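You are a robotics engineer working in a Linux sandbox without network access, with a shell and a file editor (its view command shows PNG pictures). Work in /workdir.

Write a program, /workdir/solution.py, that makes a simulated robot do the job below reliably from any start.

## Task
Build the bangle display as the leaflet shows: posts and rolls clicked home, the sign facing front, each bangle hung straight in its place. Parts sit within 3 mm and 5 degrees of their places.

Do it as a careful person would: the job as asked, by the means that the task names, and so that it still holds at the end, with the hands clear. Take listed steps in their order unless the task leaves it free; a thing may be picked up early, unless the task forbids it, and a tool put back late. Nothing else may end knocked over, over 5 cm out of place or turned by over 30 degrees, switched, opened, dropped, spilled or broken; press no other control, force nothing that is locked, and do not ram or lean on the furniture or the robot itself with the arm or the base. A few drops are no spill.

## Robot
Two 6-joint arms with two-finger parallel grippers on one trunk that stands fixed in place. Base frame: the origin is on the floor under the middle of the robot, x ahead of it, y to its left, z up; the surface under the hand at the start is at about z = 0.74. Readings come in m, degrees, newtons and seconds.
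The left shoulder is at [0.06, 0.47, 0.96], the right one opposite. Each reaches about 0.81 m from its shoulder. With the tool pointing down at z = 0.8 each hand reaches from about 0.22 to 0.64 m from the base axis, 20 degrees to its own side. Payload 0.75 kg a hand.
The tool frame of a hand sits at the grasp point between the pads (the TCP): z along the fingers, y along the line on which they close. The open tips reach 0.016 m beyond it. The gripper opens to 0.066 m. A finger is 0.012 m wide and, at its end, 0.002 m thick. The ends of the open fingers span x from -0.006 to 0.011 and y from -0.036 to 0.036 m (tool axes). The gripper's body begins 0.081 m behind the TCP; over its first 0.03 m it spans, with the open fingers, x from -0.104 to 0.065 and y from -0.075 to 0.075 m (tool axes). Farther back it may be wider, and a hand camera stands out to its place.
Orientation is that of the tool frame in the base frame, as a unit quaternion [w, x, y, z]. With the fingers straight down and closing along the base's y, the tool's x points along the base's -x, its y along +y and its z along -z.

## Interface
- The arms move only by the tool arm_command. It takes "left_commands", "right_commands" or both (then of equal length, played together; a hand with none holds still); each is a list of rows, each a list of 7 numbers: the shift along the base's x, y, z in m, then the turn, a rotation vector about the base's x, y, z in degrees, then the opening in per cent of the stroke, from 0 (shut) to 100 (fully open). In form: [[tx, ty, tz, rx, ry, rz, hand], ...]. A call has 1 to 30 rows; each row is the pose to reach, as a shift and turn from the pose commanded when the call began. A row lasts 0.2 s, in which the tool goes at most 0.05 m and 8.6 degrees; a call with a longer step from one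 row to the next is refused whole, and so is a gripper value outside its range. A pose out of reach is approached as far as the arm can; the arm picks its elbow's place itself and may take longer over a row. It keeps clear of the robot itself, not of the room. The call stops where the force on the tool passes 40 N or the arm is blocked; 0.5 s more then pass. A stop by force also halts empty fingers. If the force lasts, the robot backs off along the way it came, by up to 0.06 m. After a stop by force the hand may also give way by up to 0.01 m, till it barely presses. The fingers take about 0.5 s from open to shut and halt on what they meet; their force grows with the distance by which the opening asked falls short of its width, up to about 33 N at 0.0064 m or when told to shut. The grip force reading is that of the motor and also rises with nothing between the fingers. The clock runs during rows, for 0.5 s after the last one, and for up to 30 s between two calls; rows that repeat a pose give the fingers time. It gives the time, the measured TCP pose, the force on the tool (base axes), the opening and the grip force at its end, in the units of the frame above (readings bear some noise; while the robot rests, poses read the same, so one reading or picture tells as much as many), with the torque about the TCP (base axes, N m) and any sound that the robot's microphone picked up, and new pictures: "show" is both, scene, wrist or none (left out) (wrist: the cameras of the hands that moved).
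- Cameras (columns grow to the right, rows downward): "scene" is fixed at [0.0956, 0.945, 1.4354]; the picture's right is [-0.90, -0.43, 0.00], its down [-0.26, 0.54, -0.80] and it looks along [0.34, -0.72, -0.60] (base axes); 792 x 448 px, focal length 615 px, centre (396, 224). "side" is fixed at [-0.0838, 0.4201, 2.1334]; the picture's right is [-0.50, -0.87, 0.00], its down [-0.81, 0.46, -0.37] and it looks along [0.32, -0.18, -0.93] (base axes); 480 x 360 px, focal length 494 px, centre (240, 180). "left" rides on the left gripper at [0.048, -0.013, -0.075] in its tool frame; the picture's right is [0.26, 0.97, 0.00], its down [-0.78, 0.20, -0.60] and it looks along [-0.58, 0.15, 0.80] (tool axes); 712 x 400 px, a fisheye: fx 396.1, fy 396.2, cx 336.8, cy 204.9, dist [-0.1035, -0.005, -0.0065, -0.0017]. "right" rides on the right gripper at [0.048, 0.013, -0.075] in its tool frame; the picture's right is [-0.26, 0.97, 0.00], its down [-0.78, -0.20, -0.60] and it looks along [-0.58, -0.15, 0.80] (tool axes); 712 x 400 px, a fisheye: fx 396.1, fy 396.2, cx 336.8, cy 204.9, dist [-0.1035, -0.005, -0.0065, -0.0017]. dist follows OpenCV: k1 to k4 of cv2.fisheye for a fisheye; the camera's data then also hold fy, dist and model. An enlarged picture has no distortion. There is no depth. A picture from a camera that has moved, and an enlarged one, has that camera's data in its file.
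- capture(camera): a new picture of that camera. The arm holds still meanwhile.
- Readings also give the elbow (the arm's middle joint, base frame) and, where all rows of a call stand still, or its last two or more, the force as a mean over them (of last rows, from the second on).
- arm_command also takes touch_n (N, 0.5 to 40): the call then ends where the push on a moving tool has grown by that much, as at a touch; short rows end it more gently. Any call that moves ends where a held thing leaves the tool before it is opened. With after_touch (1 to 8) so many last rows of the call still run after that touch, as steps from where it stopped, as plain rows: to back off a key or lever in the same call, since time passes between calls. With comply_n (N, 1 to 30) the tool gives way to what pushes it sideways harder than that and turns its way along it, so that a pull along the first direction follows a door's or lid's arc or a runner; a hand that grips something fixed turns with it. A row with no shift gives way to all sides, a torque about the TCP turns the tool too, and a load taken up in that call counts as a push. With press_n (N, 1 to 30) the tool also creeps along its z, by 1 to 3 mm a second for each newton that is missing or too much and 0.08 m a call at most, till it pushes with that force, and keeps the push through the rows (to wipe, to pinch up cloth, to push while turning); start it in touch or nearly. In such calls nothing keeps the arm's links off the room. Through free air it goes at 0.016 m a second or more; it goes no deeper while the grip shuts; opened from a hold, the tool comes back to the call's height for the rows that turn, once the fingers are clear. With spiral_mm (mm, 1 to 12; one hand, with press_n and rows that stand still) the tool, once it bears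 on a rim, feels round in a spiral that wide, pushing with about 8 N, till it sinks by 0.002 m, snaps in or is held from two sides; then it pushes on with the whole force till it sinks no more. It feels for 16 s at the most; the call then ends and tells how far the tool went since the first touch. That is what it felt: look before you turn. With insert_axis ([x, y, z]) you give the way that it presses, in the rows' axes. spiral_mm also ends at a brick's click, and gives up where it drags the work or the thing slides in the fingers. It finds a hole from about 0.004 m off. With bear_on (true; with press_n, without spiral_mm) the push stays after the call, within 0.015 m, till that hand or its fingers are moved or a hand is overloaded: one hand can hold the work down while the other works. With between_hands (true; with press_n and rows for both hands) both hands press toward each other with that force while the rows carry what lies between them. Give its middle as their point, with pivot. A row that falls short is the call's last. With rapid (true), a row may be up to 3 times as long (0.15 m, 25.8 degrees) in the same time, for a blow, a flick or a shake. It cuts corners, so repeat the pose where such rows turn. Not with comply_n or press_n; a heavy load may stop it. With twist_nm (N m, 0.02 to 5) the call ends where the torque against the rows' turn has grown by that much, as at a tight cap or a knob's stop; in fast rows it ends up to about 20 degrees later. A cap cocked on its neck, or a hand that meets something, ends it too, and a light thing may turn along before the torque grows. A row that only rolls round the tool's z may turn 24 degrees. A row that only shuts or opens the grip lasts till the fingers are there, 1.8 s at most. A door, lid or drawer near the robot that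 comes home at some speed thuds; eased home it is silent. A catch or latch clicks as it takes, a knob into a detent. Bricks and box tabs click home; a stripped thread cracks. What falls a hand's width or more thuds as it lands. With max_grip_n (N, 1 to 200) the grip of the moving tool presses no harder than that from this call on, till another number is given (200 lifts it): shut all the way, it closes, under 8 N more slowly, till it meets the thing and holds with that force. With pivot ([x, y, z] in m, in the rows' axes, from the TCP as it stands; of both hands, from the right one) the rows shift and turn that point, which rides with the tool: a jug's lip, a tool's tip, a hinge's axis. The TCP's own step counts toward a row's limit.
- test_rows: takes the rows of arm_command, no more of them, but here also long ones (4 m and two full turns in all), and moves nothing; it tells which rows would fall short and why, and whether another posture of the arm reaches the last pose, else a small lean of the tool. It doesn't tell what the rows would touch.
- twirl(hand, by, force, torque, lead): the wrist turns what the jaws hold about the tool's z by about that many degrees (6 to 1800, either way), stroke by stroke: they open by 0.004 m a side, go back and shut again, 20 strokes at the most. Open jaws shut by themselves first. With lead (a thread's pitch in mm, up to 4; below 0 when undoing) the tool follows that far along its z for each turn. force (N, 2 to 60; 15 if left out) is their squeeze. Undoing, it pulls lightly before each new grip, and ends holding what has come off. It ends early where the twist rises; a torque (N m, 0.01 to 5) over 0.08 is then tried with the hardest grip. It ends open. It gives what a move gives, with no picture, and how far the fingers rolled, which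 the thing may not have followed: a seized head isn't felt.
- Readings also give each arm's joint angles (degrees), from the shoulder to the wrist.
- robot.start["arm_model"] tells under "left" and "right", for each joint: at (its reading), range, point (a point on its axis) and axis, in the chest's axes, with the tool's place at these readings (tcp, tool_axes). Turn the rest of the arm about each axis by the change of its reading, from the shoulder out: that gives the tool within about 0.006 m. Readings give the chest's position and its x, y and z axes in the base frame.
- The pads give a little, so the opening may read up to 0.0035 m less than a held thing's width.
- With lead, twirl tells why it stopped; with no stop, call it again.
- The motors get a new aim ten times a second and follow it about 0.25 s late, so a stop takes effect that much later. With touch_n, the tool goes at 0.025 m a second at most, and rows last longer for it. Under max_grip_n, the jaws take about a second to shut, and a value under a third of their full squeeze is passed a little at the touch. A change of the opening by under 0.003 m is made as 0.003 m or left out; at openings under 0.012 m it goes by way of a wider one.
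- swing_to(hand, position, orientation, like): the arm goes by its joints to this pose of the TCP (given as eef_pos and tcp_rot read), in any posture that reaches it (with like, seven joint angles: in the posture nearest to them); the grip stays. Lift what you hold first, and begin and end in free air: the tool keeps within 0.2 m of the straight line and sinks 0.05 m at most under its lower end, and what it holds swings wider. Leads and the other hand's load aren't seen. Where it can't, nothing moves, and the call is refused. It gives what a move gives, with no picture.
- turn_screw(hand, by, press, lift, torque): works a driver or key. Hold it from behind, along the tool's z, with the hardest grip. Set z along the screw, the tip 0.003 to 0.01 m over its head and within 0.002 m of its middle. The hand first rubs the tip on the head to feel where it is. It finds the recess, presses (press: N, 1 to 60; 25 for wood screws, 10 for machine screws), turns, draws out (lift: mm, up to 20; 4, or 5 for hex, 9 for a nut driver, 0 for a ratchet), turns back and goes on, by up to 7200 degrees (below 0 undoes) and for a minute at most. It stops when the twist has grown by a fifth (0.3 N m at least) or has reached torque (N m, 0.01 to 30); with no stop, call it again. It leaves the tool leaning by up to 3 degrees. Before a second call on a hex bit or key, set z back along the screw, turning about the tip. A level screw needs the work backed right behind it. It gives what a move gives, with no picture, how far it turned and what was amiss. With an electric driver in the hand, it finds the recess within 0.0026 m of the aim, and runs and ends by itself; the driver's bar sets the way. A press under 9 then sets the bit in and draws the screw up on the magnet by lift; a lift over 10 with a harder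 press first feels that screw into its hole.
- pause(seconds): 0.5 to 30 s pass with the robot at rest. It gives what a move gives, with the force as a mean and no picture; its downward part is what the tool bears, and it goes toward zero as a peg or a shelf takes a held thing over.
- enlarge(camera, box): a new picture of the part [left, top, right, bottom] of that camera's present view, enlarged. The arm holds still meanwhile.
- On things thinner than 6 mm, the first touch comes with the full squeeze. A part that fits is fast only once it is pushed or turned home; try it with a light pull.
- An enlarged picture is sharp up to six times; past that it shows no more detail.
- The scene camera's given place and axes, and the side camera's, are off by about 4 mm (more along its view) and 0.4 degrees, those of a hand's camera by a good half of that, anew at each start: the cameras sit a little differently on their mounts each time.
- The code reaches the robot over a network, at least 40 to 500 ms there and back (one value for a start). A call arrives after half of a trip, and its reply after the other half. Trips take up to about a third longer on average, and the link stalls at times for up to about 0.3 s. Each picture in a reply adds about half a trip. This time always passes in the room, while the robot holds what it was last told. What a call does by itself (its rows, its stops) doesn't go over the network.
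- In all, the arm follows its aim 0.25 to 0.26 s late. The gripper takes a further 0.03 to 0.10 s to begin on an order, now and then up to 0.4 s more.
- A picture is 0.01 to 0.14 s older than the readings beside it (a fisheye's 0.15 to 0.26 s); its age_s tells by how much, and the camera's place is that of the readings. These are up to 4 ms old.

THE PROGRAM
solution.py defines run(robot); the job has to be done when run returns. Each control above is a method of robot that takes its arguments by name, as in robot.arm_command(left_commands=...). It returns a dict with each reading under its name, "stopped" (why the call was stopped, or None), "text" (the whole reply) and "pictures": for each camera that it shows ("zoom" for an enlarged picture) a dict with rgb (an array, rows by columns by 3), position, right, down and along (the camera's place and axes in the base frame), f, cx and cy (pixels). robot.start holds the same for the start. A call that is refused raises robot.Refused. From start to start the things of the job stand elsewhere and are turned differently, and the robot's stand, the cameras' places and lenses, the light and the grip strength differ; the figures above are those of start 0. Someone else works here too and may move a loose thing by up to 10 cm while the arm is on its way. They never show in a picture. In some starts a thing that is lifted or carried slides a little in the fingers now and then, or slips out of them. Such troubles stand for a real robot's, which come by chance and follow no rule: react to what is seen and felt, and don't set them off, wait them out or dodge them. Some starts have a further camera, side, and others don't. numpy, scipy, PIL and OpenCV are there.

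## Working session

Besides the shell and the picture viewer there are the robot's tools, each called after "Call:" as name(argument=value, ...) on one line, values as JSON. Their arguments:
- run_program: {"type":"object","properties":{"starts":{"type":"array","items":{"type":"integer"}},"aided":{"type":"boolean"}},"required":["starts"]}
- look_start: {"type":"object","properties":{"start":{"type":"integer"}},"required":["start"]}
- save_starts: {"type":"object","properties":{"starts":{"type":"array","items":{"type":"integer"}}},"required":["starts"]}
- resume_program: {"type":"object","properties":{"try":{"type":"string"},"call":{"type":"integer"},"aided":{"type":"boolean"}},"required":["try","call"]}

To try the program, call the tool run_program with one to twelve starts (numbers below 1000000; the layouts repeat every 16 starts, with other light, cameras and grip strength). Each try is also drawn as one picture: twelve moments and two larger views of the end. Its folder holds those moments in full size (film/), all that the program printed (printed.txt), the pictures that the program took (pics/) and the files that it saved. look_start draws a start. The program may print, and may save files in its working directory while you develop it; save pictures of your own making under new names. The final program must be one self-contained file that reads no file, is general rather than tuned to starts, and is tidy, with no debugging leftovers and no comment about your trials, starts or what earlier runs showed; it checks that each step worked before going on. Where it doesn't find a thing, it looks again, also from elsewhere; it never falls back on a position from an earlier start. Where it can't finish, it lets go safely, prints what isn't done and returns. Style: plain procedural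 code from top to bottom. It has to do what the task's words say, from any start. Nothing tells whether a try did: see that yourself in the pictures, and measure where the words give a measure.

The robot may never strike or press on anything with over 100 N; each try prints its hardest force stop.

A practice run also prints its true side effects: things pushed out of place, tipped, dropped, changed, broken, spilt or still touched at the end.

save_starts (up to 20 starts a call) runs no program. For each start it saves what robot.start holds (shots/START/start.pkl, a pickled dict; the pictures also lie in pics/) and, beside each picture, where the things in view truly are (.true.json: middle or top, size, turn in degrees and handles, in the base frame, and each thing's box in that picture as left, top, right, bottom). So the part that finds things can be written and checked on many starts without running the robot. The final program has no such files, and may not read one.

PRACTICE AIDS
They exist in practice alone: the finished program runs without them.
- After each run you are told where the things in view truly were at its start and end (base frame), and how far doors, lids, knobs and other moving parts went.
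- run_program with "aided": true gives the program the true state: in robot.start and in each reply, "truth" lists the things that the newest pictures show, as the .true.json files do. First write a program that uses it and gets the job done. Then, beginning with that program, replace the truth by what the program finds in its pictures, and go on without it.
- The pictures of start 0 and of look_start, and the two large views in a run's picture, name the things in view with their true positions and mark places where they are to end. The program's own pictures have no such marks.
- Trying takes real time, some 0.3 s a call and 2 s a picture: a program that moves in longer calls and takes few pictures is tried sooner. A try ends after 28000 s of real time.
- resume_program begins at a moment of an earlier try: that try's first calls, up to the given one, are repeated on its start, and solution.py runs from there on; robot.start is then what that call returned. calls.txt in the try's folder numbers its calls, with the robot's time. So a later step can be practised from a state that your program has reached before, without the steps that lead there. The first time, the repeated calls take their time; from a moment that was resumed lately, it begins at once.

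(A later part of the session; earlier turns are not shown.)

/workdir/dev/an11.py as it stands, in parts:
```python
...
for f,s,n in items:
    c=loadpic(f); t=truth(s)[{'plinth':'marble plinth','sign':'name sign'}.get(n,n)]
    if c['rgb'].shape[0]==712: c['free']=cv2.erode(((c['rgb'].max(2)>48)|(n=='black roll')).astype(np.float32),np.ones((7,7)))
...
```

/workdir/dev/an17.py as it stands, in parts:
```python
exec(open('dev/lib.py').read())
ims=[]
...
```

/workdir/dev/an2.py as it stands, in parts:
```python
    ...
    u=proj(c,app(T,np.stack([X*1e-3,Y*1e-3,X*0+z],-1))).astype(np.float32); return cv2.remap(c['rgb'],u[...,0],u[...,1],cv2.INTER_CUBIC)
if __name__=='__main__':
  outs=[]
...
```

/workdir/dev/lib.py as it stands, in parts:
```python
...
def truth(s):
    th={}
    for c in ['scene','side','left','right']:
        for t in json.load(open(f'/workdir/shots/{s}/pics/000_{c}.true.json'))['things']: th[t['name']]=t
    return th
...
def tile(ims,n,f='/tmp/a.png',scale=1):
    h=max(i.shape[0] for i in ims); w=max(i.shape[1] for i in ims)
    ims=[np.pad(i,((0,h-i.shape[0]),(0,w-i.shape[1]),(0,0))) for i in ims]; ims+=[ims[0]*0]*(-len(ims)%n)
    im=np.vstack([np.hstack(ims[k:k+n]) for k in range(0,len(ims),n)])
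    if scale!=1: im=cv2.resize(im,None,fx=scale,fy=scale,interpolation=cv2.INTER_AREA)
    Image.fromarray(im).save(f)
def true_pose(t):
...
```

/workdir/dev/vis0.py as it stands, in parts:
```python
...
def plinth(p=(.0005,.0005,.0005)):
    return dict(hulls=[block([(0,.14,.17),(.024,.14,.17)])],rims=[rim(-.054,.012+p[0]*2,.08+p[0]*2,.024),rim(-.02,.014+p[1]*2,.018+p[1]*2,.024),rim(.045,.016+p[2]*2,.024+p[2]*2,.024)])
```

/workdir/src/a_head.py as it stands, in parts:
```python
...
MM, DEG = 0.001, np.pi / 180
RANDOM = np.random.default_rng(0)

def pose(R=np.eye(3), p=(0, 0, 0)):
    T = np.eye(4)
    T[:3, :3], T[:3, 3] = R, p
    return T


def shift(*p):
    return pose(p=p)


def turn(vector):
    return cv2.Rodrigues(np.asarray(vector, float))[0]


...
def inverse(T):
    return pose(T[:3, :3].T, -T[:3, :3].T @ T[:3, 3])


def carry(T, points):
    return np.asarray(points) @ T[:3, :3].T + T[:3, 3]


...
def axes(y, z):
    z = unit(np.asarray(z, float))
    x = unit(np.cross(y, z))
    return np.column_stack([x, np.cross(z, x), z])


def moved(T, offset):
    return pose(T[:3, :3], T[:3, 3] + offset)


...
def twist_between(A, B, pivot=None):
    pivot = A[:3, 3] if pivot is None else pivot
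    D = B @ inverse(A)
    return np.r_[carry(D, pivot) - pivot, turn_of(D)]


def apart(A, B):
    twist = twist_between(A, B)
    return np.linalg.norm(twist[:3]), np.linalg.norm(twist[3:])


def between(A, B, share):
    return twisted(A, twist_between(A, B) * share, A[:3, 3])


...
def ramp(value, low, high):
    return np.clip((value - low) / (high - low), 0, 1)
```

View /tmp/a.png

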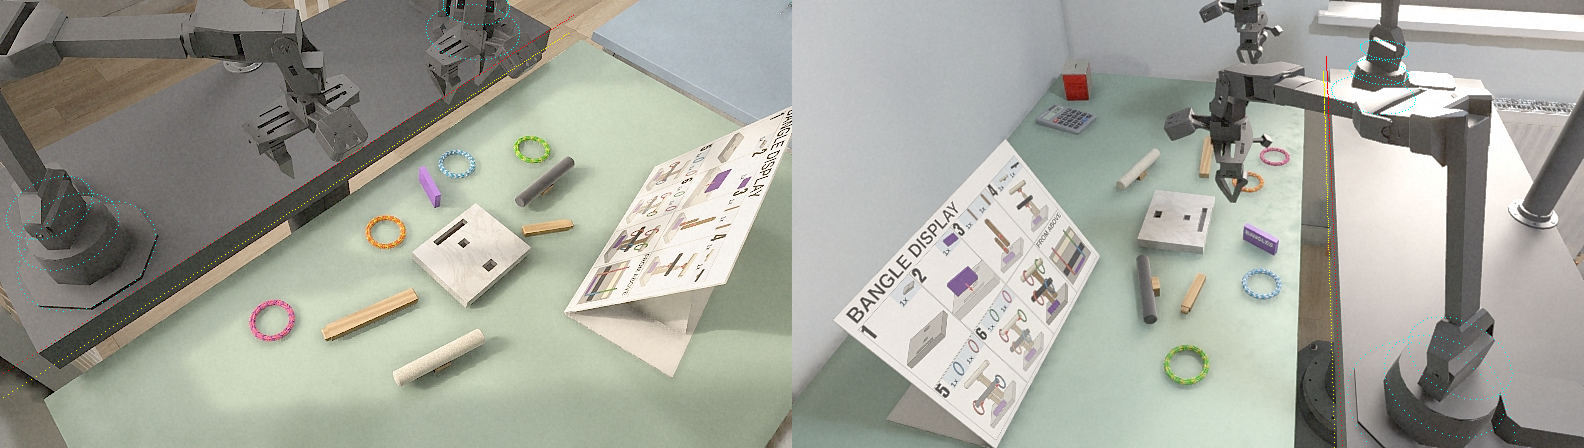

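```bash
cd /workdir && python3 - <<'E'
s=open('src/a_head.py').read()
s=s.replace('''def pose(R=np.eye(3), p=(0, 0, 0)):
    T = np.eye(4)
    T[:3, :3], T[:3, 3] = R, p
    return T
''','''class Setback(Exception):
    """A step did not come off as planned."""


def pose(R=np.eye(3), p=(0, 0, 0)):
    T = np.zeros(np.broadcast_shapes(np.shape(R)[:-2], np.shape(p)[:-1]) + (4, 4))
    T[..., :3, :3], T[..., :3, 3], T[..., 3, 3] = R, p, 1
    return T
''')
s=s.replace('''    return cv2.Rodrigues(np.asarray(vector, float))[0]
''','''    return Rotation.from_rotvec(vector).as_matrix()


def about(axis, angle):
    """Turns about x, y or z (0, 1 or 2) by one angle or many."""
    R, i, j = np.zeros(np.shape(angle) + (3, 3)), (axis + 1) % 3, (axis + 2) % 3
    R[..., axis, axis], R[..., i, i], R[..., j, i] = 1, np.cos(angle), np.sin(angle)
    R[..., j, j], R[..., i, j] = R[..., i, i], -R[..., j, i]
    return R
''')
s=s.replace('''    return pose(T[:3, :3].T, -T[:3, :3].T @ T[:3, 3])
''','''    R = np.swapaxes(T[..., :3, :3], -1, -2)
    return pose(R, -(R @ T[..., :3, 3:])[..., 0])
''')
s=s.replace('''    return np.asarray(points) @ T[:3, :3].T + T[:3, 3]
''','''    """The points as placed by one pose, or by each of many."""
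    return np.asarray(points) @ np.swapaxes(T[..., :3, :3], -1, -2) + (T[:3, 3] if T.ndim == 2 else T[..., None, :3, 3])
''')
s=s.replace("    return np.column_stack([x, np.cross(z, x), z])","    return np.stack([x, np.cross(z, x), z], -1)")
s=s.replace("    return pose(T[:3, :3], T[:3, 3] + offset)","    return pose(T[..., :3, :3], T[..., :3, 3] + offset)")
open('src/a_head.py','w').write(s)
E
cat > src/b_shapes.py <<'E'
# ---------------------------------------------------------------- shapes (given in mm)

TABLE = 0.74
RING, TUBE, ROLL = 0.034, 0.0048, 0.013


def solid(corners, colour):
    """A convex solid: its edges, the two faces at each edge, all its face planes and its box."""
    corners = np.asarray(corners, float) * MM
    hull = ConvexHull(corners)
    planes = hull.equations
    edges = np.array([(face[k - 1], face[k - 2], i, j)
                      for i, (face, beside) in enumerate(zip(hull.simplices, hull.neighbors))
                      for k, j in enumerate(beside) if j > i and planes[i, :3] @ planes[j, :3] < 0.99999])
    return dict(kind="solid", colour=colour, a=corners[edges[:, 0]], b=corners[edges[:, 1]],
                one=planes[edges[:, 2]], other=planes[edges[:, 3]], planes=np.unique(planes.round(7), axis=0),
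                centre=(corners.max(0) + corners.min(0)) / 2, half=np.ptp(corners, axis=0) / 2)


def slab(levels, colour="black"):
    """Levels: height, from x, to x, from y, to y."""
    return solid([(x, y, z) for z, x0, x1, y0, y1 in levels for x in (x0, x1) for y in (y0, y1)], colour)


def block(levels, colour="black"):
    """Levels: height, size along x, size along y."""
    return slab([(z, -a / 2, a / 2, -b / 2, b / 2) for z, a, b in levels], colour)


def box(x0, x1, y0, y1, z0, z1):
    return slab([(z0, x0, x1, y0, y1), (z1, x0, x1, y0, y1)])


def hole(x, a, b, z, facing=1):
    rim = np.array([(x - a / 2, -b / 2, z), (x + a / 2, -b / 2, z), (x + a / 2, b / 2, z), (x - a / 2, b / 2, z)]) * MM
    return dict(kind="hole", a=rim, b=np.roll(rim, -1, 0), facing=facing)


def post(a, b, length):
    return [block([(0, a - 3, b - 3), (2, a, b), (length - 10, a, b)], "wood"),
            block([(length - 10, a - 5, b - 4), (length - 2, a - 5, b - 4), (length, a - 8, b - 7)], "wood")]


def roll(colour, a, b):
    around = np.arange(24) * 15 * DEG
    bar = [(r * np.cos(t), y, 25 + r * np.sin(t)) for y, r in ((-80, 11), (-78, 13), (78, 13), (80, 11)) for t in around]
    return [solid(bar, colour), block([(0, 23.5, 29.7), (14, 23.5, 29.7)], "wood"), hole(0, a - 4.4, b - 3.4, 0, -1)]


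def bangle(colour):
    return [dict(kind="ring", colour=colour, middle=about(1, np.arange(48) * 7.5 * DEG) @ X * RING,
                 centre=np.zeros(3), half=np.array([RING, 0, RING]) + TUBE)]


def beads_in(shapes, extra=0.0):
    """Balls (x, y, z, radius) that fill the shapes."""
    beads = []
    for shape in shapes:
        if shape["kind"] == "ring":
            beads += [(*p, TUBE + extra) for p in shape["middle"][::2]]
        elif shape["kind"] == "solid":
            radius = shape["half"].min()
            rows = [np.linspace(c - h + radius, c + h - radius, int(np.ceil((h - radius) / radius * 1.3 - 0.1)) + 1)
                    for c, h in zip(shape["centre"], shape["half"])]
            beads += [(x, y, z, radius + extra) for x in rows[0] for y in rows[1] for z in rows[2]]
    return np.array(beads)


def finger_beads(side):
    beads = []
    for z in (14.8, 12, 8.5, 4, -2, -9, -17, -27, -38, -50, -64):
        x0, x1, y0, y1 = (np.interp(-z, -FINGER[:, 0], FINGER[:, k]) for k in range(1, 5))
        radius = (y1 - y0) / 2
        beads += [(x, side * (y0 + radius), z, radius) for x in np.linspace(x0 + radius, x1 - radius, 3)]
    return np.array(beads) * MM


def distance(shape, points):
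    if shape["kind"] == "ring":
        return np.hypot(np.hypot(points[:, 0], points[:, 2]) - RING, points[:, 1]) - TUBE
    beyond = abs(points - shape["centre"]) - shape["half"]
    return np.maximum(np.linalg.norm(beyond.clip(0), axis=1) + beyond.max(1).clip(max=0),
                      (points @ shape["planes"][:, :3].T + shape["planes"][:, 3]).max(1))


def clearance(centres, radii, things, enough=0.03):
    """For each set of beads, how far it stays off the things, which are pairs of shapes and pose."""
    least = np.full(len(centres), enough)
    middles = centres.mean(1)
    spans = (np.linalg.norm(centres - middles[:, None], axis=2) + radii).max(1, initial=0) + enough
    for shapes, T in things:
        back = inverse(T)
        for shape in shapes:
            if shape["kind"] == "hole":
                continue
            sets = np.flatnonzero((abs(carry(back, middles) - shape["centre"]) - shape["half"]).max(1) < spans)
            if len(sets):
                local = carry(back, centres[sets])
                i, j = np.nonzero((abs(local - shape["centre"]) - shape["half"]).max(2) < radii + enough)
                np.minimum.at(least, sets[i], distance(shape, local[i, j]) - radii[j])
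    return least


# Parts are given as they stand in the display: x to the back, y to the left, z up.
SHAPES = {
    "plinth": [block([(0, 140, 170), (24, 140, 170)], "marble"),
               hole(-54, 12.8, 81, 24), hole(-20, 14.6, 18.7, 24), hole(45, 16.6, 24.7, 24)],
    "leaflet": [slab([(0, -96.5, 96.5, -210, 210), (265, 38, 41, -210, 210)], "marble")],
    "sign": [block([(0, 12, 80), (40, 12, 80)], "purple")],
    "tall post": post(16, 24, 175),
    "short post": post(14, 18, 100),
    "black roll": roll("black", 14, 18),
    "cream roll": roll("cream", 16, 24),
    **{colour + " bangle": bangle(colour) for colour in ("blue", "orange", "green", "pink")},
}
BEADS = {name: beads_in(shapes) for name, shapes in SHAPES.items()}

# The leaflet's steps in order: each part, what carries it, and its seat on that.
HANG = 0.025 + ROLL + TUBE - RING
STEPS = {
    "sign": ("plinth", (-0.054, 0, 0.009)),
    "short post": ("plinth", (-0.020, 0, 0.009)),
    "tall post": ("plinth", (0.045, 0, 0.009)),
    "black roll": ("short post", (0, 0, 0.090)),
    "cream roll": ("tall post", (0, 0, 0.165)),
    "blue bangle": ("black roll", (0, -0.047, HANG)),
    "orange bangle": ("black roll", (0, 0.047, HANG)),
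    "green bangle": ("cream roll", (0, -0.047, HANG)),
    "pink bangle": ("cream roll", (0, 0.047, HANG)),
}

# The robot: a shut finger as slab levels, the rest of the hand, the arm's links and its stand.
FINGER = np.array([(15.5, -2, 10, 0, 1.4), (-12, -11.5, 15.5, 2.3, 13.5), (-35, -19.7, 20, 4.3, 23.5),
                   (-48, -25, 30, 5.5, 26), (-62, -20, 24, 7, 26), (-74, -18, 21, 7, 26)])
FINGERS = {side: [slab(FINGER[a:b] * [1, 1, 1, side, side]) for a, b in ((0, 3), (2, 6))] for side in (-1, 1)}
BODY = [box(-30, 30, -77, 77, -106, -74), box(-110, -38, -27, 27, -143, -93), box(28, 68, -27, 27, -104, -68),
        box(-40, 40, -40, 40, -228, -104)]
LINK = [box(-35, 35, -35, 35, -30, 320)]
STAND = [box(-200, 185, -700, 700, 600, 835), box(-20, 140, 390, 550, 835, 1000), box(-20, 140, -550, -390, 835, 1000)]
BODY_BEADS = beads_in(BODY, 0.007)
FINGER_BEADS = np.r_[finger_beads(-1), finger_beads(1)]


E
cat > src/c_arm.py <<'E'
# ---------------------------------------------------------------- the arms

OTHER = {"left": "right", "right": "left"}
SIDE = {"left": 1, "right": -1}
SHOULDER = {hand: np.array([0.06, 0.47 * side, 0.96]) for hand, side in SIDE.items()}
UPPER, CRANK, FORE, REACH = np.hypot(0.05955, 0.3), np.arctan2(0.05955, 0.3), 0.3, 0.1997
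LOW = np.array([-168, -95, 5, -168, -98, -168]) * DEG
HIGH = np.array([168, 67, 160, 168, 112, 168]) * DEG
FRICTION = np.array([0.26, 0.73, 0.52, 0.2, 0.2, 0.36]) * DEG
PLAY = np.array([0.07, 0.07, 0.07, 0.3, 0.25, 0.3]) * DEG
DROOP = np.array([0, 0.185, 0.185, 1.2, 1.0, 0]) * DEG
STIFFNESS = np.array([43, 265, 227, 10.4, 37, 10.4])
OPEN = 0.066

ARM = {}       # for each hand: its posture, command, calibration and load
PLACES = {}    # the pose of each thing that has been found
BUILT = []     # the plinth and the parts that sit in their places
STATE = {}     # the table's colour for each camera, the calibration's doubt, the last sounds


def chain(hand, q):
    """A point on each joint, each joint's axis and the tool's pose, for one posture or many."""
    q = np.moveaxis(q, -1, 0)
    waist = about(2, q[0])
    fore = waist @ about(1, q[1] + q[2])
    rolled = fore @ about(2, q[3])
    R = rolled @ about(1, q[4]) @ about(2, q[5])
    elbow = SHOULDER[hand] + (waist @ about(1, q[1] + CRANK))[..., 2] * UPPER
    shoulder, wrist = SHOULDER[hand] + 0 * elbow, elbow + fore[..., 2] * FORE
    points = np.stack([shoulder, shoulder, elbow, wrist, wrist, wrist], -2)
    lines = np.stack([waist[..., 2], waist[..., 1], waist[..., 1], fore[..., 2], rolled[..., 1], R[..., 2]], -2)
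    return points, lines, pose(R, wrist + R[..., 2] * REACH)


def unchain(hand, T):
    """Both postures of the wrist for each tool pose; not a number where it is out of reach."""
    x, y, z = np.moveaxis(T[..., :3, 3] - T[..., :3, 2] * REACH - SHOULDER[hand], -1, 0)
    span, rise, waist = np.sqrt(x * x + y * y + z * z), np.arctan2(np.hypot(x, y), z), np.arctan2(y, x)
    span = np.where((span > 0.1) & (span < UPPER + FORE), span, np.nan)
    upper = rise - np.arccos((UPPER ** 2 + span ** 2 - FORE ** 2) / (2 * UPPER * span))
    fore = rise + np.arccos((FORE ** 2 + span ** 2 - UPPER ** 2) / (2 * FORE * span))
    M = about(1, -fore) @ about(2, -waist) @ T[..., :3, :3]
    return np.stack([np.stack([waist, upper - CRANK, fore - upper + CRANK,
                               np.arctan2(s * M[..., 1, 2], s * M[..., 0, 2]), s * np.arccos(M[..., 2, 2].clip(-1, 1)),
                               np.arctan2(s * M[..., 2, 1], -s * M[..., 2, 0])], -1) for s in (1, -1)], -2)


def tool(hand, q=None):
    """Where the tool truly is at a posture, by the calibration."""
    arm = ARM[hand]
    return arm["base"] @ chain(hand, (arm["q"] if q is None else q) + arm["offsets"])[2]


def postures(hand, T):
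    q = unchain(hand, inverse(ARM[hand]["base"]) @ T) - ARM[hand]["offsets"]
    fine = ((q > LOW) & (q < HIGH)).all(-1) & (q[..., 2] > CRANK + 14 * DEG)
    return np.where(fine[..., None], q, np.nan)


def posture(hand, T, near):
    """The posture for that pose which follows on from the one given."""
    q = postures(hand, T)
    gaps = np.nan_to_num(abs(q - near).max(1), nan=9)
    if gaps.min() > 50 * DEG:
        raise Setback("a pose is out of reach")
    return q[gaps.argmin()]


def levers(hand, q, point):
    """The twist about the point that each joint gives, as columns."""
    points, lines, _ = chain(hand, q)
    return np.c_[np.cross(lines, point - points), lines].T


def sag(hand, q):
    points, lines, T = chain(hand, q)
    loads = ((0.8, points[1:3].mean(0), 2), (0.6, points[2:4].mean(0), 3), (0.7, points[3] + 0.07 * T[:3, 2], 5))
    return DROOP * sum((np.cross(place - points, -9.81 * mass * Z) * lines).sum(1) * (np.arange(6) < joints)
                       for mass, place, joints in loads)


def read_tool(reply, hand):
    w, x, y, z = reply[hand + "_tcp_rot"]
    return pose(Rotation.from_quat([x, y, z, w]).as_matrix(), reply[hand + "_eef_pos"])


def note(reply):
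    """Takes over the readings of a reply."""
    for hand, arm in ARM.items():
        s = -SIDE[hand]
        q = np.radians(reply[hand + "_joint angles"])[[0, 1, 3, 4, 5, 6]] * [s, 1, 1, s, 1, s]
        T = read_tool(reply, hand)
        J = levers(hand, q, T[:3, 3]) * np.repeat([1, 0.2], 3)[:, None]
        miss = twist_between(chain(hand, q)[2], T) * np.repeat([1, 0.2], 3)
        arm["q"] = q + np.linalg.solve(J.T @ J + 0.002 * np.eye(6), J.T @ miss)
        arm["width"], arm["force"] = reply[hand + "_width"], np.array(reply[hand + "_contact_force"])
        if arm["held"]:
            PLACES[arm["held"]] = tool(hand) @ inverse(arm["grasp"])
    STATE["heard"] += reply["text"]


def check(hand, reply):
    """Raises a setback if the move was stopped or the load is gone."""
    arm = ARM[hand]
    note(reply)
    if reply["stopped"]:
        arm["aim"], arm["adrift"] = arm["q"] - sag(hand, arm["q"]), True
    for each in ARM.values():
        if each["held"] and each["width"] < 0.003:
            each["held"], name = None, each["held"]
            raise Setback(f"the {name} slipped out")
    if reply["stopped"]:
        raise Setback(f"the {hand} arm was stopped: {reply['stopped']}")


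def play(robot, hand, aims, opening=None):
    """Commands these postures, one a row, in as many calls as it takes."""
    arm = ARM[hand]
    arm["opening"] = arm["opening"] if opening is None else float(np.clip(opening, 0, OPEN))
    steps = [arm["aim"]]
    for aim in aims:
        metres, radians = apart(chain(hand, steps[-1])[2], chain(hand, aim)[2])
        steps += list(np.linspace(steps[-1], aim, int(max(metres / 0.044, radians / (7.8 * DEG))) + 2)[1:])
    while len(steps) > 1:
        start, rows = chain(hand, steps[0])[2], []
        for aim in steps[1:31]:
            twist = twist_between(start, chain(hand, aim)[2])
            rows.append([*map(float, twist[:3]), *map(float, twist[3:] / DEG), 100 * arm["opening"] / OPEN])
            if np.linalg.norm(twist[3:]) > 150 * DEG:
                break
        steps = steps[len(rows):]
        try:
            reply = robot.arm_command(**{hand + "_commands": rows})
        except robot.Refused as refusal:
            raise Setback(f"a move was refused: {refusal}")
        arm["aim"] = steps[0]
        check(hand, reply)


def swing(robot, hand, q):
    """Goes by the joints to a posture, which also fixes the commanded pose anew."""
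    aim, s = q - sag(hand, q), -SIDE[hand]
    T = chain(hand, aim)[2]
    like = np.insert(aim * [s, 1, 1, s, 1, s] / DEG, 2, 0)
    try:
        reply = robot.swing_to(hand=hand, position=T[:3, 3].tolist(), like=like.tolist(),
                               orientation=np.roll(Rotation.from_matrix(T[:3, :3]).as_quat(), 1).tolist())
    except robot.Refused as refusal:
        raise Setback(f"a swing was refused: {refusal}")
    ARM[hand].update(aim=aim, adrift=False)
    check(hand, reply)


def led(hand, path):
    """The commands that keep the arm on a path, leading each joint by its friction and sag."""
    arm, aims = ARM[hand], []
    for before, q in zip(path, path[1:]):
        arm["way"] = np.where(abs(q - before) > 0.004 * DEG, np.sign(q - before), arm["way"])
        lead = FRICTION * arm["way"] - sag(hand, q) + arm["trim"]
        aims += [q + lead] if aims else [before + lead, q + lead]
    return aims + aims[-1:]


def pressing(hand, q, point, force):
    """What to add to a command so that the arm bears on the point with that force."""
    return levers(hand, q, point)[:3].T @ force / STIFFNESS


def line(hand, q, T, step):
    """Postures along the straight way from a posture to a tool pose."""
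    start, path = tool(hand, q), [q]
    metres, radians = apart(start, T)
    for share in np.linspace(0, 1, int(max(metres, radians * 0.15) / step) + 2)[1:]:
        path.append(posture(hand, between(start, T, share), path[-1]))
    return path


def glide(robot, hand, T, step=0.008, opening=None):
    path = line(hand, ARM[hand]["q"], T, step)
    play(robot, hand, led(hand, path), opening)
    return path[-1]


def settle(robot, hand, q, within):
    """Trims the command until the tool rests that close to the posture's pose."""
    arm = ARM[hand]
    for _ in range(3):
        metres, radians = apart(tool(hand), tool(hand, q))
        if metres < within and radians < 1.2 * DEG:
            return
        miss = q - arm["q"]
        arm["trim"] += miss.clip(-0.6 * DEG, 0.6 * DEG) * np.where(miss * arm["way"] > 0, 0.9, 0.4)
        play(robot, hand, led(hand, [arm["q"], q]))


def grip(robot, hand, opening):
    play(robot, hand, [ARM[hand]["aim"]] * 3, opening)


E
cat > src/e_plan.py <<'E'
# ---------------------------------------------------------------- ways through the room

TRAVEL = np.array([0.6, 0.6, 0.45, 0.2, 0.25, 0.15])    # metres moved for each radian of each joint
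PARK = {hand: np.array([-12 * side, -22, 108, 0, 75, 0]) * DEG for hand, side in SIDE.items()}


def hand_things(T, opening):
    return [(BODY, T)] + [(FINGERS[side], T @ shift(0, side * opening / 2, 0)) for side in (-1, 1)]


def arm_things(hand, q=None):
    arm = ARM[hand]
    points, lines, _ = chain(hand, arm["q"] if q is None else q)
    links = [(LINK, pose(axes(lines[1], points[k + 1] - points[k]), points[k])) for k in (1, 2)]
    return hand_things(tool(hand, q), arm["width"]) + links


def room(*left_out):
    """All that stands about, but for the arms and the things named."""
    return [(STAND, pose())] + [(SHAPES[name], T) for name, T in PLACES.items() if name not in left_out]


def hand_beads(T, opening):
    """Middles and radii of the beads that fill a hand at each pose, opened that wide."""
    beads = np.r_[FINGER_BEADS, BODY_BEADS]
    sides = np.r_[np.sign(FINGER_BEADS[:, 1]), np.zeros(len(BODY_BEADS))]
    return carry(T, beads[:, :3] + np.reshape(opening, (-1, 1, 1)) / 2 * sides[:, None] * Y), beads[:, 3]


def arm_clearance(hand, q, opening, things, load=None):
    """How far the arm, with a load (name, grasp), stays off the things and off the table at each posture."""
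    T = tool(hand, q)
    centres, radii = hand_beads(T, opening)
    if load:
        beads = BEADS[load[0]]
        centres, radii = np.concatenate([centres, carry(T @ inverse(load[1]), beads[:, :3])], 1), np.r_[radii, beads[:, 3]]
    points = chain(hand, q)[0]
    fore = points[:, 2:3] + np.linspace(0, 0.85, 6)[:, None] * (points[:, 3:4] - points[:, 2:3])
    return (np.minimum(clearance(centres, radii, things), clearance(fore, np.full(6, 0.045), things)),
            (centres[..., 2] - radii).min(1) - TABLE)


def strain(q):
    """How unfit each posture is for fine work: near a joint's end, stretched out or with a straight wrist."""
    ends = ramp(-np.minimum(q - LOW, HIGH - q), -14 * DEG, 0).sum(-1)
    cost = (1.5 * ends + 2 * ramp(-q[..., 2], -55 * DEG, -25 * DEG) + 4 * ramp(-abs(q[..., 4]), -28 * DEG, -8 * DEG)
            + 1.5 * ramp(abs(q[..., 3]), 60 * DEG, 170 * DEG) + 0.3 * abs(q[..., 5]) / np.pi)
    return np.nan_to_num(cost, nan=np.inf)


def lane_postures(hand, lanes):
    """For each lane of tool poses: the strain of its better posture, and the postures along it."""
    cost, q = np.full(len(lanes), np.inf), np.zeros(lanes.shape[:2] + (6,))
    near = np.flatnonzero(np.isfinite(postures(hand, lanes[:, 0])[..., 0]).any(1))
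    both = postures(hand, lanes[near])
    costs = np.where(np.ptp(both, axis=1).max(-1) < 45 * DEG, strain(both).max(1), np.inf)
    cost[near], q[near] = costs.min(1), both[np.arange(len(near)), :, costs.argmin(1)]
    return cost, q


def between_postures(a, b, step):
    return np.linspace(a, b, int(np.linalg.norm((b - a) * TRAVEL) / step) + 2)


def way_to(hand, goal, opening):
    """Postures, joined by straight moves of the joints, that lead to the goal without touching anything."""
    arm = ARM[hand]
    things = room(arm["held"]) + arm_things(OTHER[hand])
    load = (arm["held"], arm["grasp"]) if arm["held"] else None

    def margin(q):
        return np.minimum(*arm_clearance(hand, q, opening, things, load))

    ends = np.array([arm["q"], goal])
    tight = margin(ends)

    def free(a, b):
        q = between_postures(a, b, 0.012)
        away = np.linalg.norm((q[:, None] - ends) * TRAVEL, axis=2)
        return (margin(q) >= (tight - 0.002 + 0.12 * away).min(1).clip(max=0.022)).all()

    if free(*ends):
        return list(ends)
    trees = [[[end]] for end in ends]
    for count in range(1500):
        grown, other = trees[count % 2], trees[1 - count % 2]
        wish = ends[0] + RANDOM.uniform(-0.1, 1.1) * (ends[1] - ends[0]) + RANDOM.normal(size=6) * 0.45 - np.eye(6)[1] * 0.35
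        branch = min(grown, key=lambda path: np.linalg.norm((path[-1] - wish) * TRAVEL))
        step = wish.clip(LOW, HIGH) - branch[-1]
        tip = branch[-1] + step * min(1, RANDOM.uniform(0.03, 0.25) / np.linalg.norm(step * TRAVEL))
        if not free(branch[-1], tip):
            continue
        grown.append(branch + [tip])
        facing = min(other, key=lambda path: np.linalg.norm((path[-1] - tip) * TRAVEL))
        if free(tip, facing[-1]):
            path = (grown[-1] + facing[::-1])[::1 - 2 * (count % 2)]
            short = path[:1]
            while len(path) > 1:
                k = next((k for k in range(len(path) - 1, 1, -1) if free(path[0], path[k])), 1)
                path = path[k:]
                short.append(path[0])
            return short
    raise Setback(f"no free way for the {hand} arm")


def go(robot, hand, goal, opening=None):
    """Takes the arm to a posture through free air; the fingers change only once it is there."""
    arm = ARM[hand]
    arm["trim"] = np.zeros(6)
    for _ in range(3):
        corners = way_to(hand, goal, arm["width"])
        path = corners[:1]
        for a, b in zip(corners, corners[1:]):
            steps = between_postures(a, b, 0.03)
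            path += [(steps[0] + steps[1]) / 2, *steps[1:-1], (steps[-2] + steps[-1]) / 2, b]
        play(robot, hand, led(hand, path))
        if arm["adrift"] or abs(arm["q"] - goal).max() > 6 * DEG:
            swing(robot, hand, goal)
        if abs(arm["q"] - goal).max() < 10 * DEG:
            if opening is not None and abs(opening - arm["opening"]) > 0.003:
                grip(robot, hand, opening)
            return
    raise Setback(f"the {hand} arm does not get there")


def park(robot, hand):
    if abs(ARM[hand]["q"] - PARK[hand]).max() > 8 * DEG or ARM[hand]["opening"] < OPEN:
        go(robot, hand, PARK[hand], OPEN)


# ---------------------------------------------------------------- grasps

STANDOFF, LIFT, PASSING = 0.045, 0.04, 5.0


def kind_of(name):
    return name.split()[-1]


def bites(name):
    """Where fingers may close on a part (mm): middle, closing line, way in, width, how far the tips go past, cost."""
    around = about(1, np.arange(24) * 15 * DEG)
    if kind_of(name) == "bangle":
        return [((-34, 0, 0), R @ X, R @ Y, 9.6, past, cost + (0.8 if 0.1 < abs(R[0, 0]) < 0.99 else 0))
                for R in about(2, np.array([-60, -30, -15, 0, 15, 30, 60, 90]) * DEG) for past, cost in ((4, 0.3), (8, 0))]
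    if kind_of(name) == "roll":
        return [((0, y, 25), R @ X, R @ Z, 26, 8, y / 14) for R in around for y in (0, 12, 26, 42, 58)]
    if kind_of(name) == "post":
        a, b, length = SHAPES[name][0]["half"] * 2 / MM
        return [((0, 0, z), line, way, width, depth / 2 - 1 + more, cost + abs(z - 0.6 * length) / 40 - more / 20)
                for line, way, width, depth, cost in ((Y, X, b, a, 0.3), (X, Y, a, b, 0.5))
                for z in np.linspace(22, length - 12, 7) for more in (0, 6)]
    return ([((0, y, 30), X, -Z, 12, 7, abs(y) / 20) for y in (-20, 0, 20)] + [((0, 0, 10), X, Z, 12, 7, 2)]
            + [((0, 28 * s, 28), X, -s * Y, 12, 7, 2) for s in (-1, 1)]
            + [((0, y, 20), Z, s * X, 40, 5, 2) for s in (-1, 1) for y in (-24, 0, 24)])


def grasps_of(name):
    """Tool poses in the part's frame, with the width that each closes on and its cost."""
    found = []
    for middle, line, way, width, past, cost in bites(name):
        for lean in np.array([-56, -42, -28, -14, 0, 14, 28, 42, 56]) * DEG:
            pad = np.array([4, 0, 15.5 - (past - 6 * abs(np.sin(lean))) / np.cos(lean)])
            for R in (axes(s * line, turn(line * lean) @ way) for s in (1, -1)):
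                found.append((pose(R, (middle - R @ pad) * MM), width * MM, cost + 1.6 * lean ** 2))
    grasps, widths, costs = map(np.array, zip(*found))
    fine = clearance(*hand_beads(grasps, widths + 0.008), [(SHAPES[name], pose())]) > 0.0022
    return grasps[fine], widths[fine], costs[fine]


def likenesses(name):
    """The turns that leave a part as it was."""
    halves = pose(about(2, np.array([0] if name == "sign" else [0, np.pi])))
    if kind_of(name) != "bangle":
        return halves
    return (halves[:, None] @ pose(about(1, np.arange(24) * 15 * DEG))).reshape(-1, 4, 4)


def seat(name):
    carrier, place = STEPS[name]
    if kind_of(name) == "bangle":
        return pose(PLACES["plinth"][:3, :3], carry(PLACES[carrier], (0, place[1], 0.025)) + (HANG - 0.025) * Z)
    return PLACES[carrier] @ shift(*place)


def lead_in(name):
    """Offsets from a part's seat, along which it is brought there."""
    if kind_of(name) == "bangle":
        out = PLACES["plinth"][:3, 1] * np.sign(STEPS[name][1][1])
        return [0.058 * out + 0.011 * Z, 0.028 * out + 0.011 * Z, 0.011 * Z, 0 * Z]
    return [0.05 * Z, 0.033 * Z, 0.017 * Z, 0 * Z]


def backed(T, by):
    return T @ shift(0, 0, -by)


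def rate(hand, name, T, grasps, widths, placing):
    """The cost of taking a part at T, or of placing it there, with each grasp; and the part's best likeness for it."""
    turns = likenesses(name)
    at = (T @ turns[:, None] @ grasps).reshape(-1, 4, 4)
    widths = np.tile(widths, len(turns))
    if placing:
        lane = [(moved(at, offset), widths) for offset in lead_in(name)]
        lane += [(backed(at, by), widths + 0.014) for by in (0, 0.02, STANDOFF)]
    else:
        lane = [(backed(at, STANDOFF), 0 * widths + OPEN), (moved(at, LIFT * Z), widths)]
        lane += [(backed(at, by), np.minimum(widths + 0.022, OPEN)) for by in (0.02, 0)]
    cost, q = lane_postures(hand, np.stack([poses for poses, _ in lane], 1))
    tightest, things = np.full(len(at), 0.03), room(name)
    for k in range(len(lane))[::-1]:
        live = np.flatnonzero(np.isfinite(cost))
        gap, height = arm_clearance(hand, q[live, k], lane[k][1][live], things)
        tightest[live] = np.minimum(tightest[live], gap)
        cost[live[(gap < 0.002) | (height < -0.0005)]] = np.inf
    cost = (cost + 4 * ramp(-tightest, -0.010, -0.002)).reshape(len(turns), -1)
    best = cost.argmin(0)
    return cost.min(0), turns[best], q.reshape(len(turns), len(grasps), -1, 6)[best, np.arange(len(grasps)), 0]


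def second_grasps(name, first, width, grasps, widths, costs, count):
    """The cheapest grasps (cost, tool pose, width) that the other hand can add to the first one."""
    turns = likenesses(name)[::2 if kind_of(name) == "bangle" else 1]
    order = np.argsort(costs)[:count]
    order = order[np.isfinite(costs[order])]
    seconds = (turns[:, None] @ grasps[order]).reshape(-1, 4, 4)
    widths, costs = np.tile(widths[order], len(turns)), np.tile(costs[order], len(turns))
    gaps = np.full(len(seconds), 0.03)
    for ours, theirs, opening in ((0, 0, widths + 0.022), (0, STANDOFF, OPEN + 0 * widths), (0.025, 0, widths)):
        live = np.flatnonzero((gaps > 0.005) & (seconds[:, :3, 2] @ first[:3, 2] < 0.35))
        gaps[np.setdiff1d(np.arange(len(gaps)), live)] = 0
        gaps[live] = np.minimum(gaps[live], clearance(*hand_beads(backed(seconds[live], theirs), opening[live]),
                                                      hand_things(backed(first, ours), width + 0.016)))
    costs = np.where(gaps > 0.005, costs + 3 * ramp(-gaps, -0.016, -0.005), np.inf)
    return [(costs[k], seconds[k], widths[k]) for k in np.argsort(costs) if np.isfinite(costs[k])]


def meeting(name, giver, first, second):
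    """Cost and postures (giver's, taker's at its standoff) to pass a part, over the table before the plinth."""
    taker = OTHER[giver]
    middle = np.array([np.clip(PLACES["plinth"][0, 3] - 0.14, 0.33, 0.44), 0, 0.98])
    turns = Rotation.from_quat(RANDOM.normal(size=(1500, 4))).as_matrix()
    parts = pose(turns, middle + RANDOM.uniform(-1, 1, (1500, 3)) * [0.03, 0.1, 0.07] - turns @ first[:3, 3])
    cost, ours = lane_postures(giver, np.stack([parts @ first, parts @ backed(first, STANDOFF)], 1))
    more, theirs = lane_postures(taker, np.stack([parts @ backed(second, STANDOFF), parts @ second], 1))
    cost += more
    for k in np.argsort(cost)[:25]:
        if np.isfinite(cost[k]):
            links = arm_things(giver, ours[k, 0])[-2:]
            gaps = (arm_clearance(giver, ours[k], OPEN, room(name), (name, first))
                    + arm_clearance(taker, theirs[k], OPEN, room(name) + links))
            if np.min(gaps) > 0.022:
                return cost[k], ours[k, 0], theirs[k, 0]
    return np.inf, None, None


def placing_costs(name):
    grasps, widths, costs = grasps_of(name)
    return grasps, widths, costs, {hand: costs + rate(hand, name, seat(name), grasps, widths, True)[0] for hand in SIDE}


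def choose_pick(name):
    """The hand, grasp, width and standoff posture for taking a part, with an eye to how it will go on from there."""
    grasps, widths, costs, onward = placing_costs(name)
    choices = []
    for hand in SIDE:
        taking, turns, q = rate(hand, name, PLACES[name], grasps, widths, False)
        taking += RANDOM.uniform(0, 0.3, len(taking)) + STATE["misses"] * RANDOM.uniform(0, 0.6, len(taking))
        total = taking + np.minimum(onward[hand], costs + 4 * PASSING)
        for k in np.argsort(taking + 0.4 * costs)[:60]:
            least = taking[k] + 0.4 * costs[k] + PASSING
            if least + onward[OTHER[hand]].min() < total.min():
                seconds = second_grasps(name, grasps[k], widths[k], grasps, widths, onward[OTHER[hand]], 60)
                total[k] = min([total[k]] + [least + cost for cost, _, _ in seconds[:1]])
        k = total.argmin()
        choices.append((total[k], hand, turns[k] @ grasps[k], widths[k], q[k]))
    cost, *choice = min(choices, key=lambda choice: choice[0])
    if not np.isfinite(cost):
        raise Setback(f"no grasp reaches the {name}")
    return choice


def choose_pass(name, giver):
    """The other hand's grasp and width, and both postures, for passing a part on."""
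    grasps, widths, costs, onward = placing_costs(name)
    first, width = ARM[giver]["grasp"], ARM[giver]["width"]
    onward = np.minimum(onward[OTHER[giver]], costs + 4 * PASSING + RANDOM.uniform(0, 6, len(costs)))
    choices = []
    for cost, second, second_width in second_grasps(name, first, width, grasps, widths, onward, 400)[:40]:
        if choices and cost > min(choice[0] for choice in choices) - 0.5:
            break
        more, ours, theirs = meeting(name, giver, first, second)
        choices.append((cost + more, second, second_width, ours, theirs))
    cost, *choice = min(choices, key=lambda choice: choice[0], default=(np.inf,))
    if not np.isfinite(cost):
        raise Setback(f"no way to pass the {name} on")
    return choice


E
cat > dev/plan_test.py <<'E'
exec(open('dev/lib.py').read())
import time
def init():
    for h in SIDE: ARM[h]=dict(q=PARK[h].copy(),offsets=np.zeros(6),base=pose(),width=OPEN,held=None,grasp=None,opening=OPEN)
    PLACES.clear(); STATE.update(misses=0)
if __name__=='__main__':
  for s in map(int,sys.argv[1:]):
    init(); th=truth(s)
    for n,t in th.items():
        if n=='leaflet': PLACES[n]=pose(turn(Z*(t['yaw']+90)*DEG),np.array(t['centre'])*[1,1,0]+Z*.74); continue
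        m={'marble plinth':'plinth','name sign':'sign'}.get(n,n); Ts=true_pose(t); PLACES[m]=Ts[0]
        if 'post' in n: PLACES[m]=max(Ts,key=lambda T:T[1,2]*(1 if 'short' in n else -1))
    print('== start',s,PLACES['plinth'][:2,3])
    for n in STEPS:
        t0=time.time(); txt=''
        try:
            h,g,w,q=choose_pick(n); T=PLACES[n]@g; txt=f'pick {h[0]} z{T[:3,2]} q{(q/DEG).round().astype(int)} at{(g[:3,3]*1e3).round()}'; ARM[h].update(grasp=g,width=w)
            for k in range(3):
                c,tu,q=rate(h,n,seat(n),g[None],np.array([w]),True)
                if np.isfinite(c[0]) and c[0]<6: break
                g,w,qa,qb=choose_pass(n,h); ARM[h]['width']=OPEN; h=OTHER[h]; ARM[h].update(grasp=g,width=w); txt+=f' PASS({c[0]:.1f})'
            T=seat(n)@tu[0]@g; txt+=f' | place {h[0]} c{c[0]:.1f} z{T[:3,2]} y{T[:3,1]} at{((T[:3,3]-seat(n)[:3,3])*1e3).round()} q{(q[0]/DEG).round().astype(int)}'; ARM[h]['width']=OPEN
        except Setback as e: txt+=' FAIL '+str(e)
        PLACES[n]=seat(n); print(n[:7].ljust(7),txt.replace('  ',' '),'%.1fs'%(time.time()-t0))
E
python3 dev/plan_test.py 0 11 3
```

```text
== start 0 [0.46 0.15]
sign    pick l z[ 0.03 0.24 -0.97] q[-43 23 109 13 58 46] at[ 0. -6. 39.] | place l c1.1 z[ 0.  0.24 -0.97] y[1. 0. 0.] at[ 0. -6. 39.] q[-48 39 76 10 76 39] 0.1s
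short p pick l z[ 0.02 -0.47 -0.88] q[ -5 23 121 -45 42 -62] at[-9. 0. 59.] | place l c0.4 z[ 0.88 0.  -0.47] y[0. 1. 0.] at[-9. 0. 59.] q[-59 29 115 -83 -50 41] 0.2s
tall po pick r z[ 0.1  0.22 -0.97] q[ 45 31 98  8 38 -25] at[-10.  0. 86.] PASS(inf) | place l c0.4 z[ 0.97 -0.  -0.24] y[-0. -1. 0.] at[ -4.  0. 128.] q[ -53  29 108 -71 -55 -138] 0.5s
black r pick l z[ 0.17 0.28 -0.95] q[-21 26 108 27 45 39] at[-7. 32. 27.] | place l c0.1 z[ 0.94 -0.24 -0.25] y[-0.26 0.  -0.97] at[-7. 32. 27.] q[-53 18 132 -49 -53 -71] 0.9s
cream r pick r z[ 0.21 0.85 -0.48] q[ 20 45 98 -82 -47  8] at[ -4. -32. 33.] | place r c1.0 z[ 0.28 0.83 -0.48] y[-0.87 0.  -0.5 ] at[ -4. -32. 33.] q[ 48 50 43 38 34 -79] 0.6s
blue ba pick l z[-0.21 0.12 -0.97] q[-34 16 126 -1 52 -3] at[ 23. 12. -26.] PASS(inf) | place r c0.0 z[ 0.53 0.84 -0.11] y[-0.84 0.5 -0.22] at[-38. -7. -4.] q[ 56 45 103 -2 -52 -12] 3.1s
orange  pick l z[-0.12 -0.45 -0.88] q[-52 35 97 -39 37 -98] at[35. 11. -1.] | place l c1.8 z[ 0.45 -0.88 -0.12] y[0.26 0.  0.97] at[-19. 11. -30.] q[ -6 40 134 57 -80 72] 1.6s
green b pick l z[-0.23 0.06 -0.97] q[-14 22 115  0 56  1] at[-2. 12. 35.] PASS(inf) | place r c0.1 z[ 0.87 0.5 -0. ] y[-0.5  0.87 0. ] at[-40. -4.  4.] q[ 61 43 89 42 -51 -30] 2.9s
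pink ba pick l z[-0.  -0.47 -0.88] q[ -63  46  75 -21  35 -138] at[ 34. 11. -10.] | place l c1.7 z[ 0.45 -0.88 0.12] y[-0.26 0.  0.97] at[ -1. 11. -35.] q[ -5 40 118 58 -85 85] 1.4s
== start 11 [0.6  0.05]
sign    pick l z[ 0.12 -0.45 -0.88] q[ -37  32  97 -32  32 -117] at[ 0. 9. 38.] | place l c3.2 z[ 0.  -0.47 -0.88] y[-1. 0. 0.] at[ 0. 9. 38.] q[ -33  59  40 -25  67 -116] 0.1s
short p pick l z[-0.12 -0.45 -0.88] q[-15 49 70 -31 65 -76] at[-9. 0. 68.] | place l c1.0 z[ 0.88 0.  -0.47] y[0. 1. 0.] at[-9. 0. 68.] q[ -51  52  65  76  45 -101] 0.1s
tall po pick r z[-0. -0. -1.] q[ 31 48 64  0 68 -53] at[-8. 0. 84.] PASS(inf) | place l c1.9 z[ 0.97 -0.  -0.24] y[0. 1. 0.] at[ -9.  0. 137.] q[-47 57 50 -93 -46 80] 0.2s
black r pick l z[ 0.41 -0.35 -0.84] q[-12 56 53 -22 43 108] at[-5. 24. 33.] | place l c0.1 z[ 0.49 -0.24 -0.84] y[0.87 0.  0.5 ] at[-5. 24. 33.] q[-39 44 55  9 50 50] 0.5s
cream r pick r z[ 0.59 0.61 -0.53] q[ 12 50 85 105 29 -3] at[ -3. -68. 28.] | place r c1.6 z[ 0.53 0.67 -0.53] y[ 0.71 -0.  0.71] at[ -3. -68. 28.] q[33 54 34 26 38 93] 0.3s
blue ba pick l z[-0.17 0.17 -0.97] q[-42 47 68  1 79  2] at[-19. 12. 29.] PASS(inf) | place r c0.0 z[ 0.84 0.49 -0.24] y[-0.5  0.87 -0. ] at[-41. -4.  6.] q[ 45 43 96 24 -37 -16] 1.6s
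orange  pick l z[ 0.58 -0.33 -0.74] q[-62 48 78 53 27 -74] at[ 11. 14. -33.] | place l c0.9 z[ 0.65 -0.74 -0.17] y[-0.26 -0.  -0.97] at[-16. 14. -31.] q[ -22  47 103  34 -54 -118] 0.8s
green b pick l z[-0.23 0.06 -0.97] q[-14 40 82  0 72  1] at[-2. 12. 35.] PASS(inf) | place r c0.1 z[ 0.87 0.5 -0. ] y[-0.5  0.87 0. ] at[-40. -4.  4.] q[ 40 46 84 15 -40 -12] 1.1s
pink ba pick r z[-0.21 -0.12 -0.97] q[27 43 76 -1 75 -2] at[23. 12. 26.] PASS(inf) | place l c0.0 z[ 0.87 -0.5 -0. ] y[ 0.5  0.87 -0. ] at[-40.  4.  4.] q[-29 38 100  1 -48 -1] 1.4s
== start 3 [0.46 0.  ]
sign    pick l z[ 0.21 -0.11 -0.97] q[-65 35 85 11 49 -44] at[ 0. -2. 40.] | place l c1.1 z[ 0.  -0.24 -0.97] y[1. 0. 0.] at[ 0. -2. 40.] q[-51 46 62 -10 62 43] 0.1s
short p pick l z[-0.01 -0.47 -0.88] q[-23 24 119 -48 36 -73] at[-9. 0. 59.] | place l c0.5 z[ 0.88 0.  -0.47] y[0. 1. 0.] at[-9. 0. 59.] q[ -68  47  78  76  57 -115] 0.2s
tall po pick r z[ 0.  0.47 -0.88] q[ 13  33 100  39  47 -104] at[-11.  0. 111.] | place r c0.3 z[ 0.88 0.  -0.47] y[ 0. -1. 0.] at[-11.  0. 111.] q[ 62 46 67 -71 55 -80] 0.2s
black r pick l z[-0.23 -0.41 -0.88] q[-18 41 81 -30 67 115] at[-0. 1. 35.] | place l c0.1 z[ 0.  -0.47 -0.88] y[1. 0. 0.] at[ 0. 1. 35.] q[-45 39 61 -22 61 53] 0.8s
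cream r pick r z[ 0.04 0.7 -0.72] q[12 44 84 56 54 47] at[ -1. -10. 30.] | place r c1.2 z[ 0.19 0.67 -0.72] y[ 0.97 -0.  0.26] at[ -1. -10. 30.] q[ 39 34 63 32 49 110] 0.6s
blue ba pick r z[-0.17 0.65 -0.74] q[ 59 54 65 49 40 -79] at[35. 14. -2.] | place r c1.4 z[ 0.58 0.74 -0.33] y[ 0.5 -0.  0.87] at[-23. -14. -26.] q[ 41 32 128 -14 -51 118] 1.4s
orange  pick l z[ 0.33 -0.33 -0.88] q[-71 53 60 18 43 -36] at[ 22. 14. -26.] | place l c2.2 z[ 0.45 -0.88 -0.12] y[-0.26 -0.  -0.97] at[-12. 14. -32.] q[ -33  42 123  32 -70 -111] 1.6s
green b pick l z[-0. -0. -1.] q[-21 19 119  0 42 -6] at[-5. 11. 34.] PASS(inf) | place r c0.0 z[ 0.87 0.5 -0. ] y[-0.5  0.87 0. ] at[-40. -4.  4.] q[ 49 28 121 22 -61 -11] 2.7s
pink ba pick r z[-0. -0. -1.] q[ 23 18 120  0 41 -7] at[-14. 11. -31.] PASS(inf) | place l c0.0 z[ 0.87 -0.5 -0. ] y[ 0.5  0.87 -0. ] at[-40.  4.  4.] q[-49 28 121 -22 -61 11] 2.8s
```

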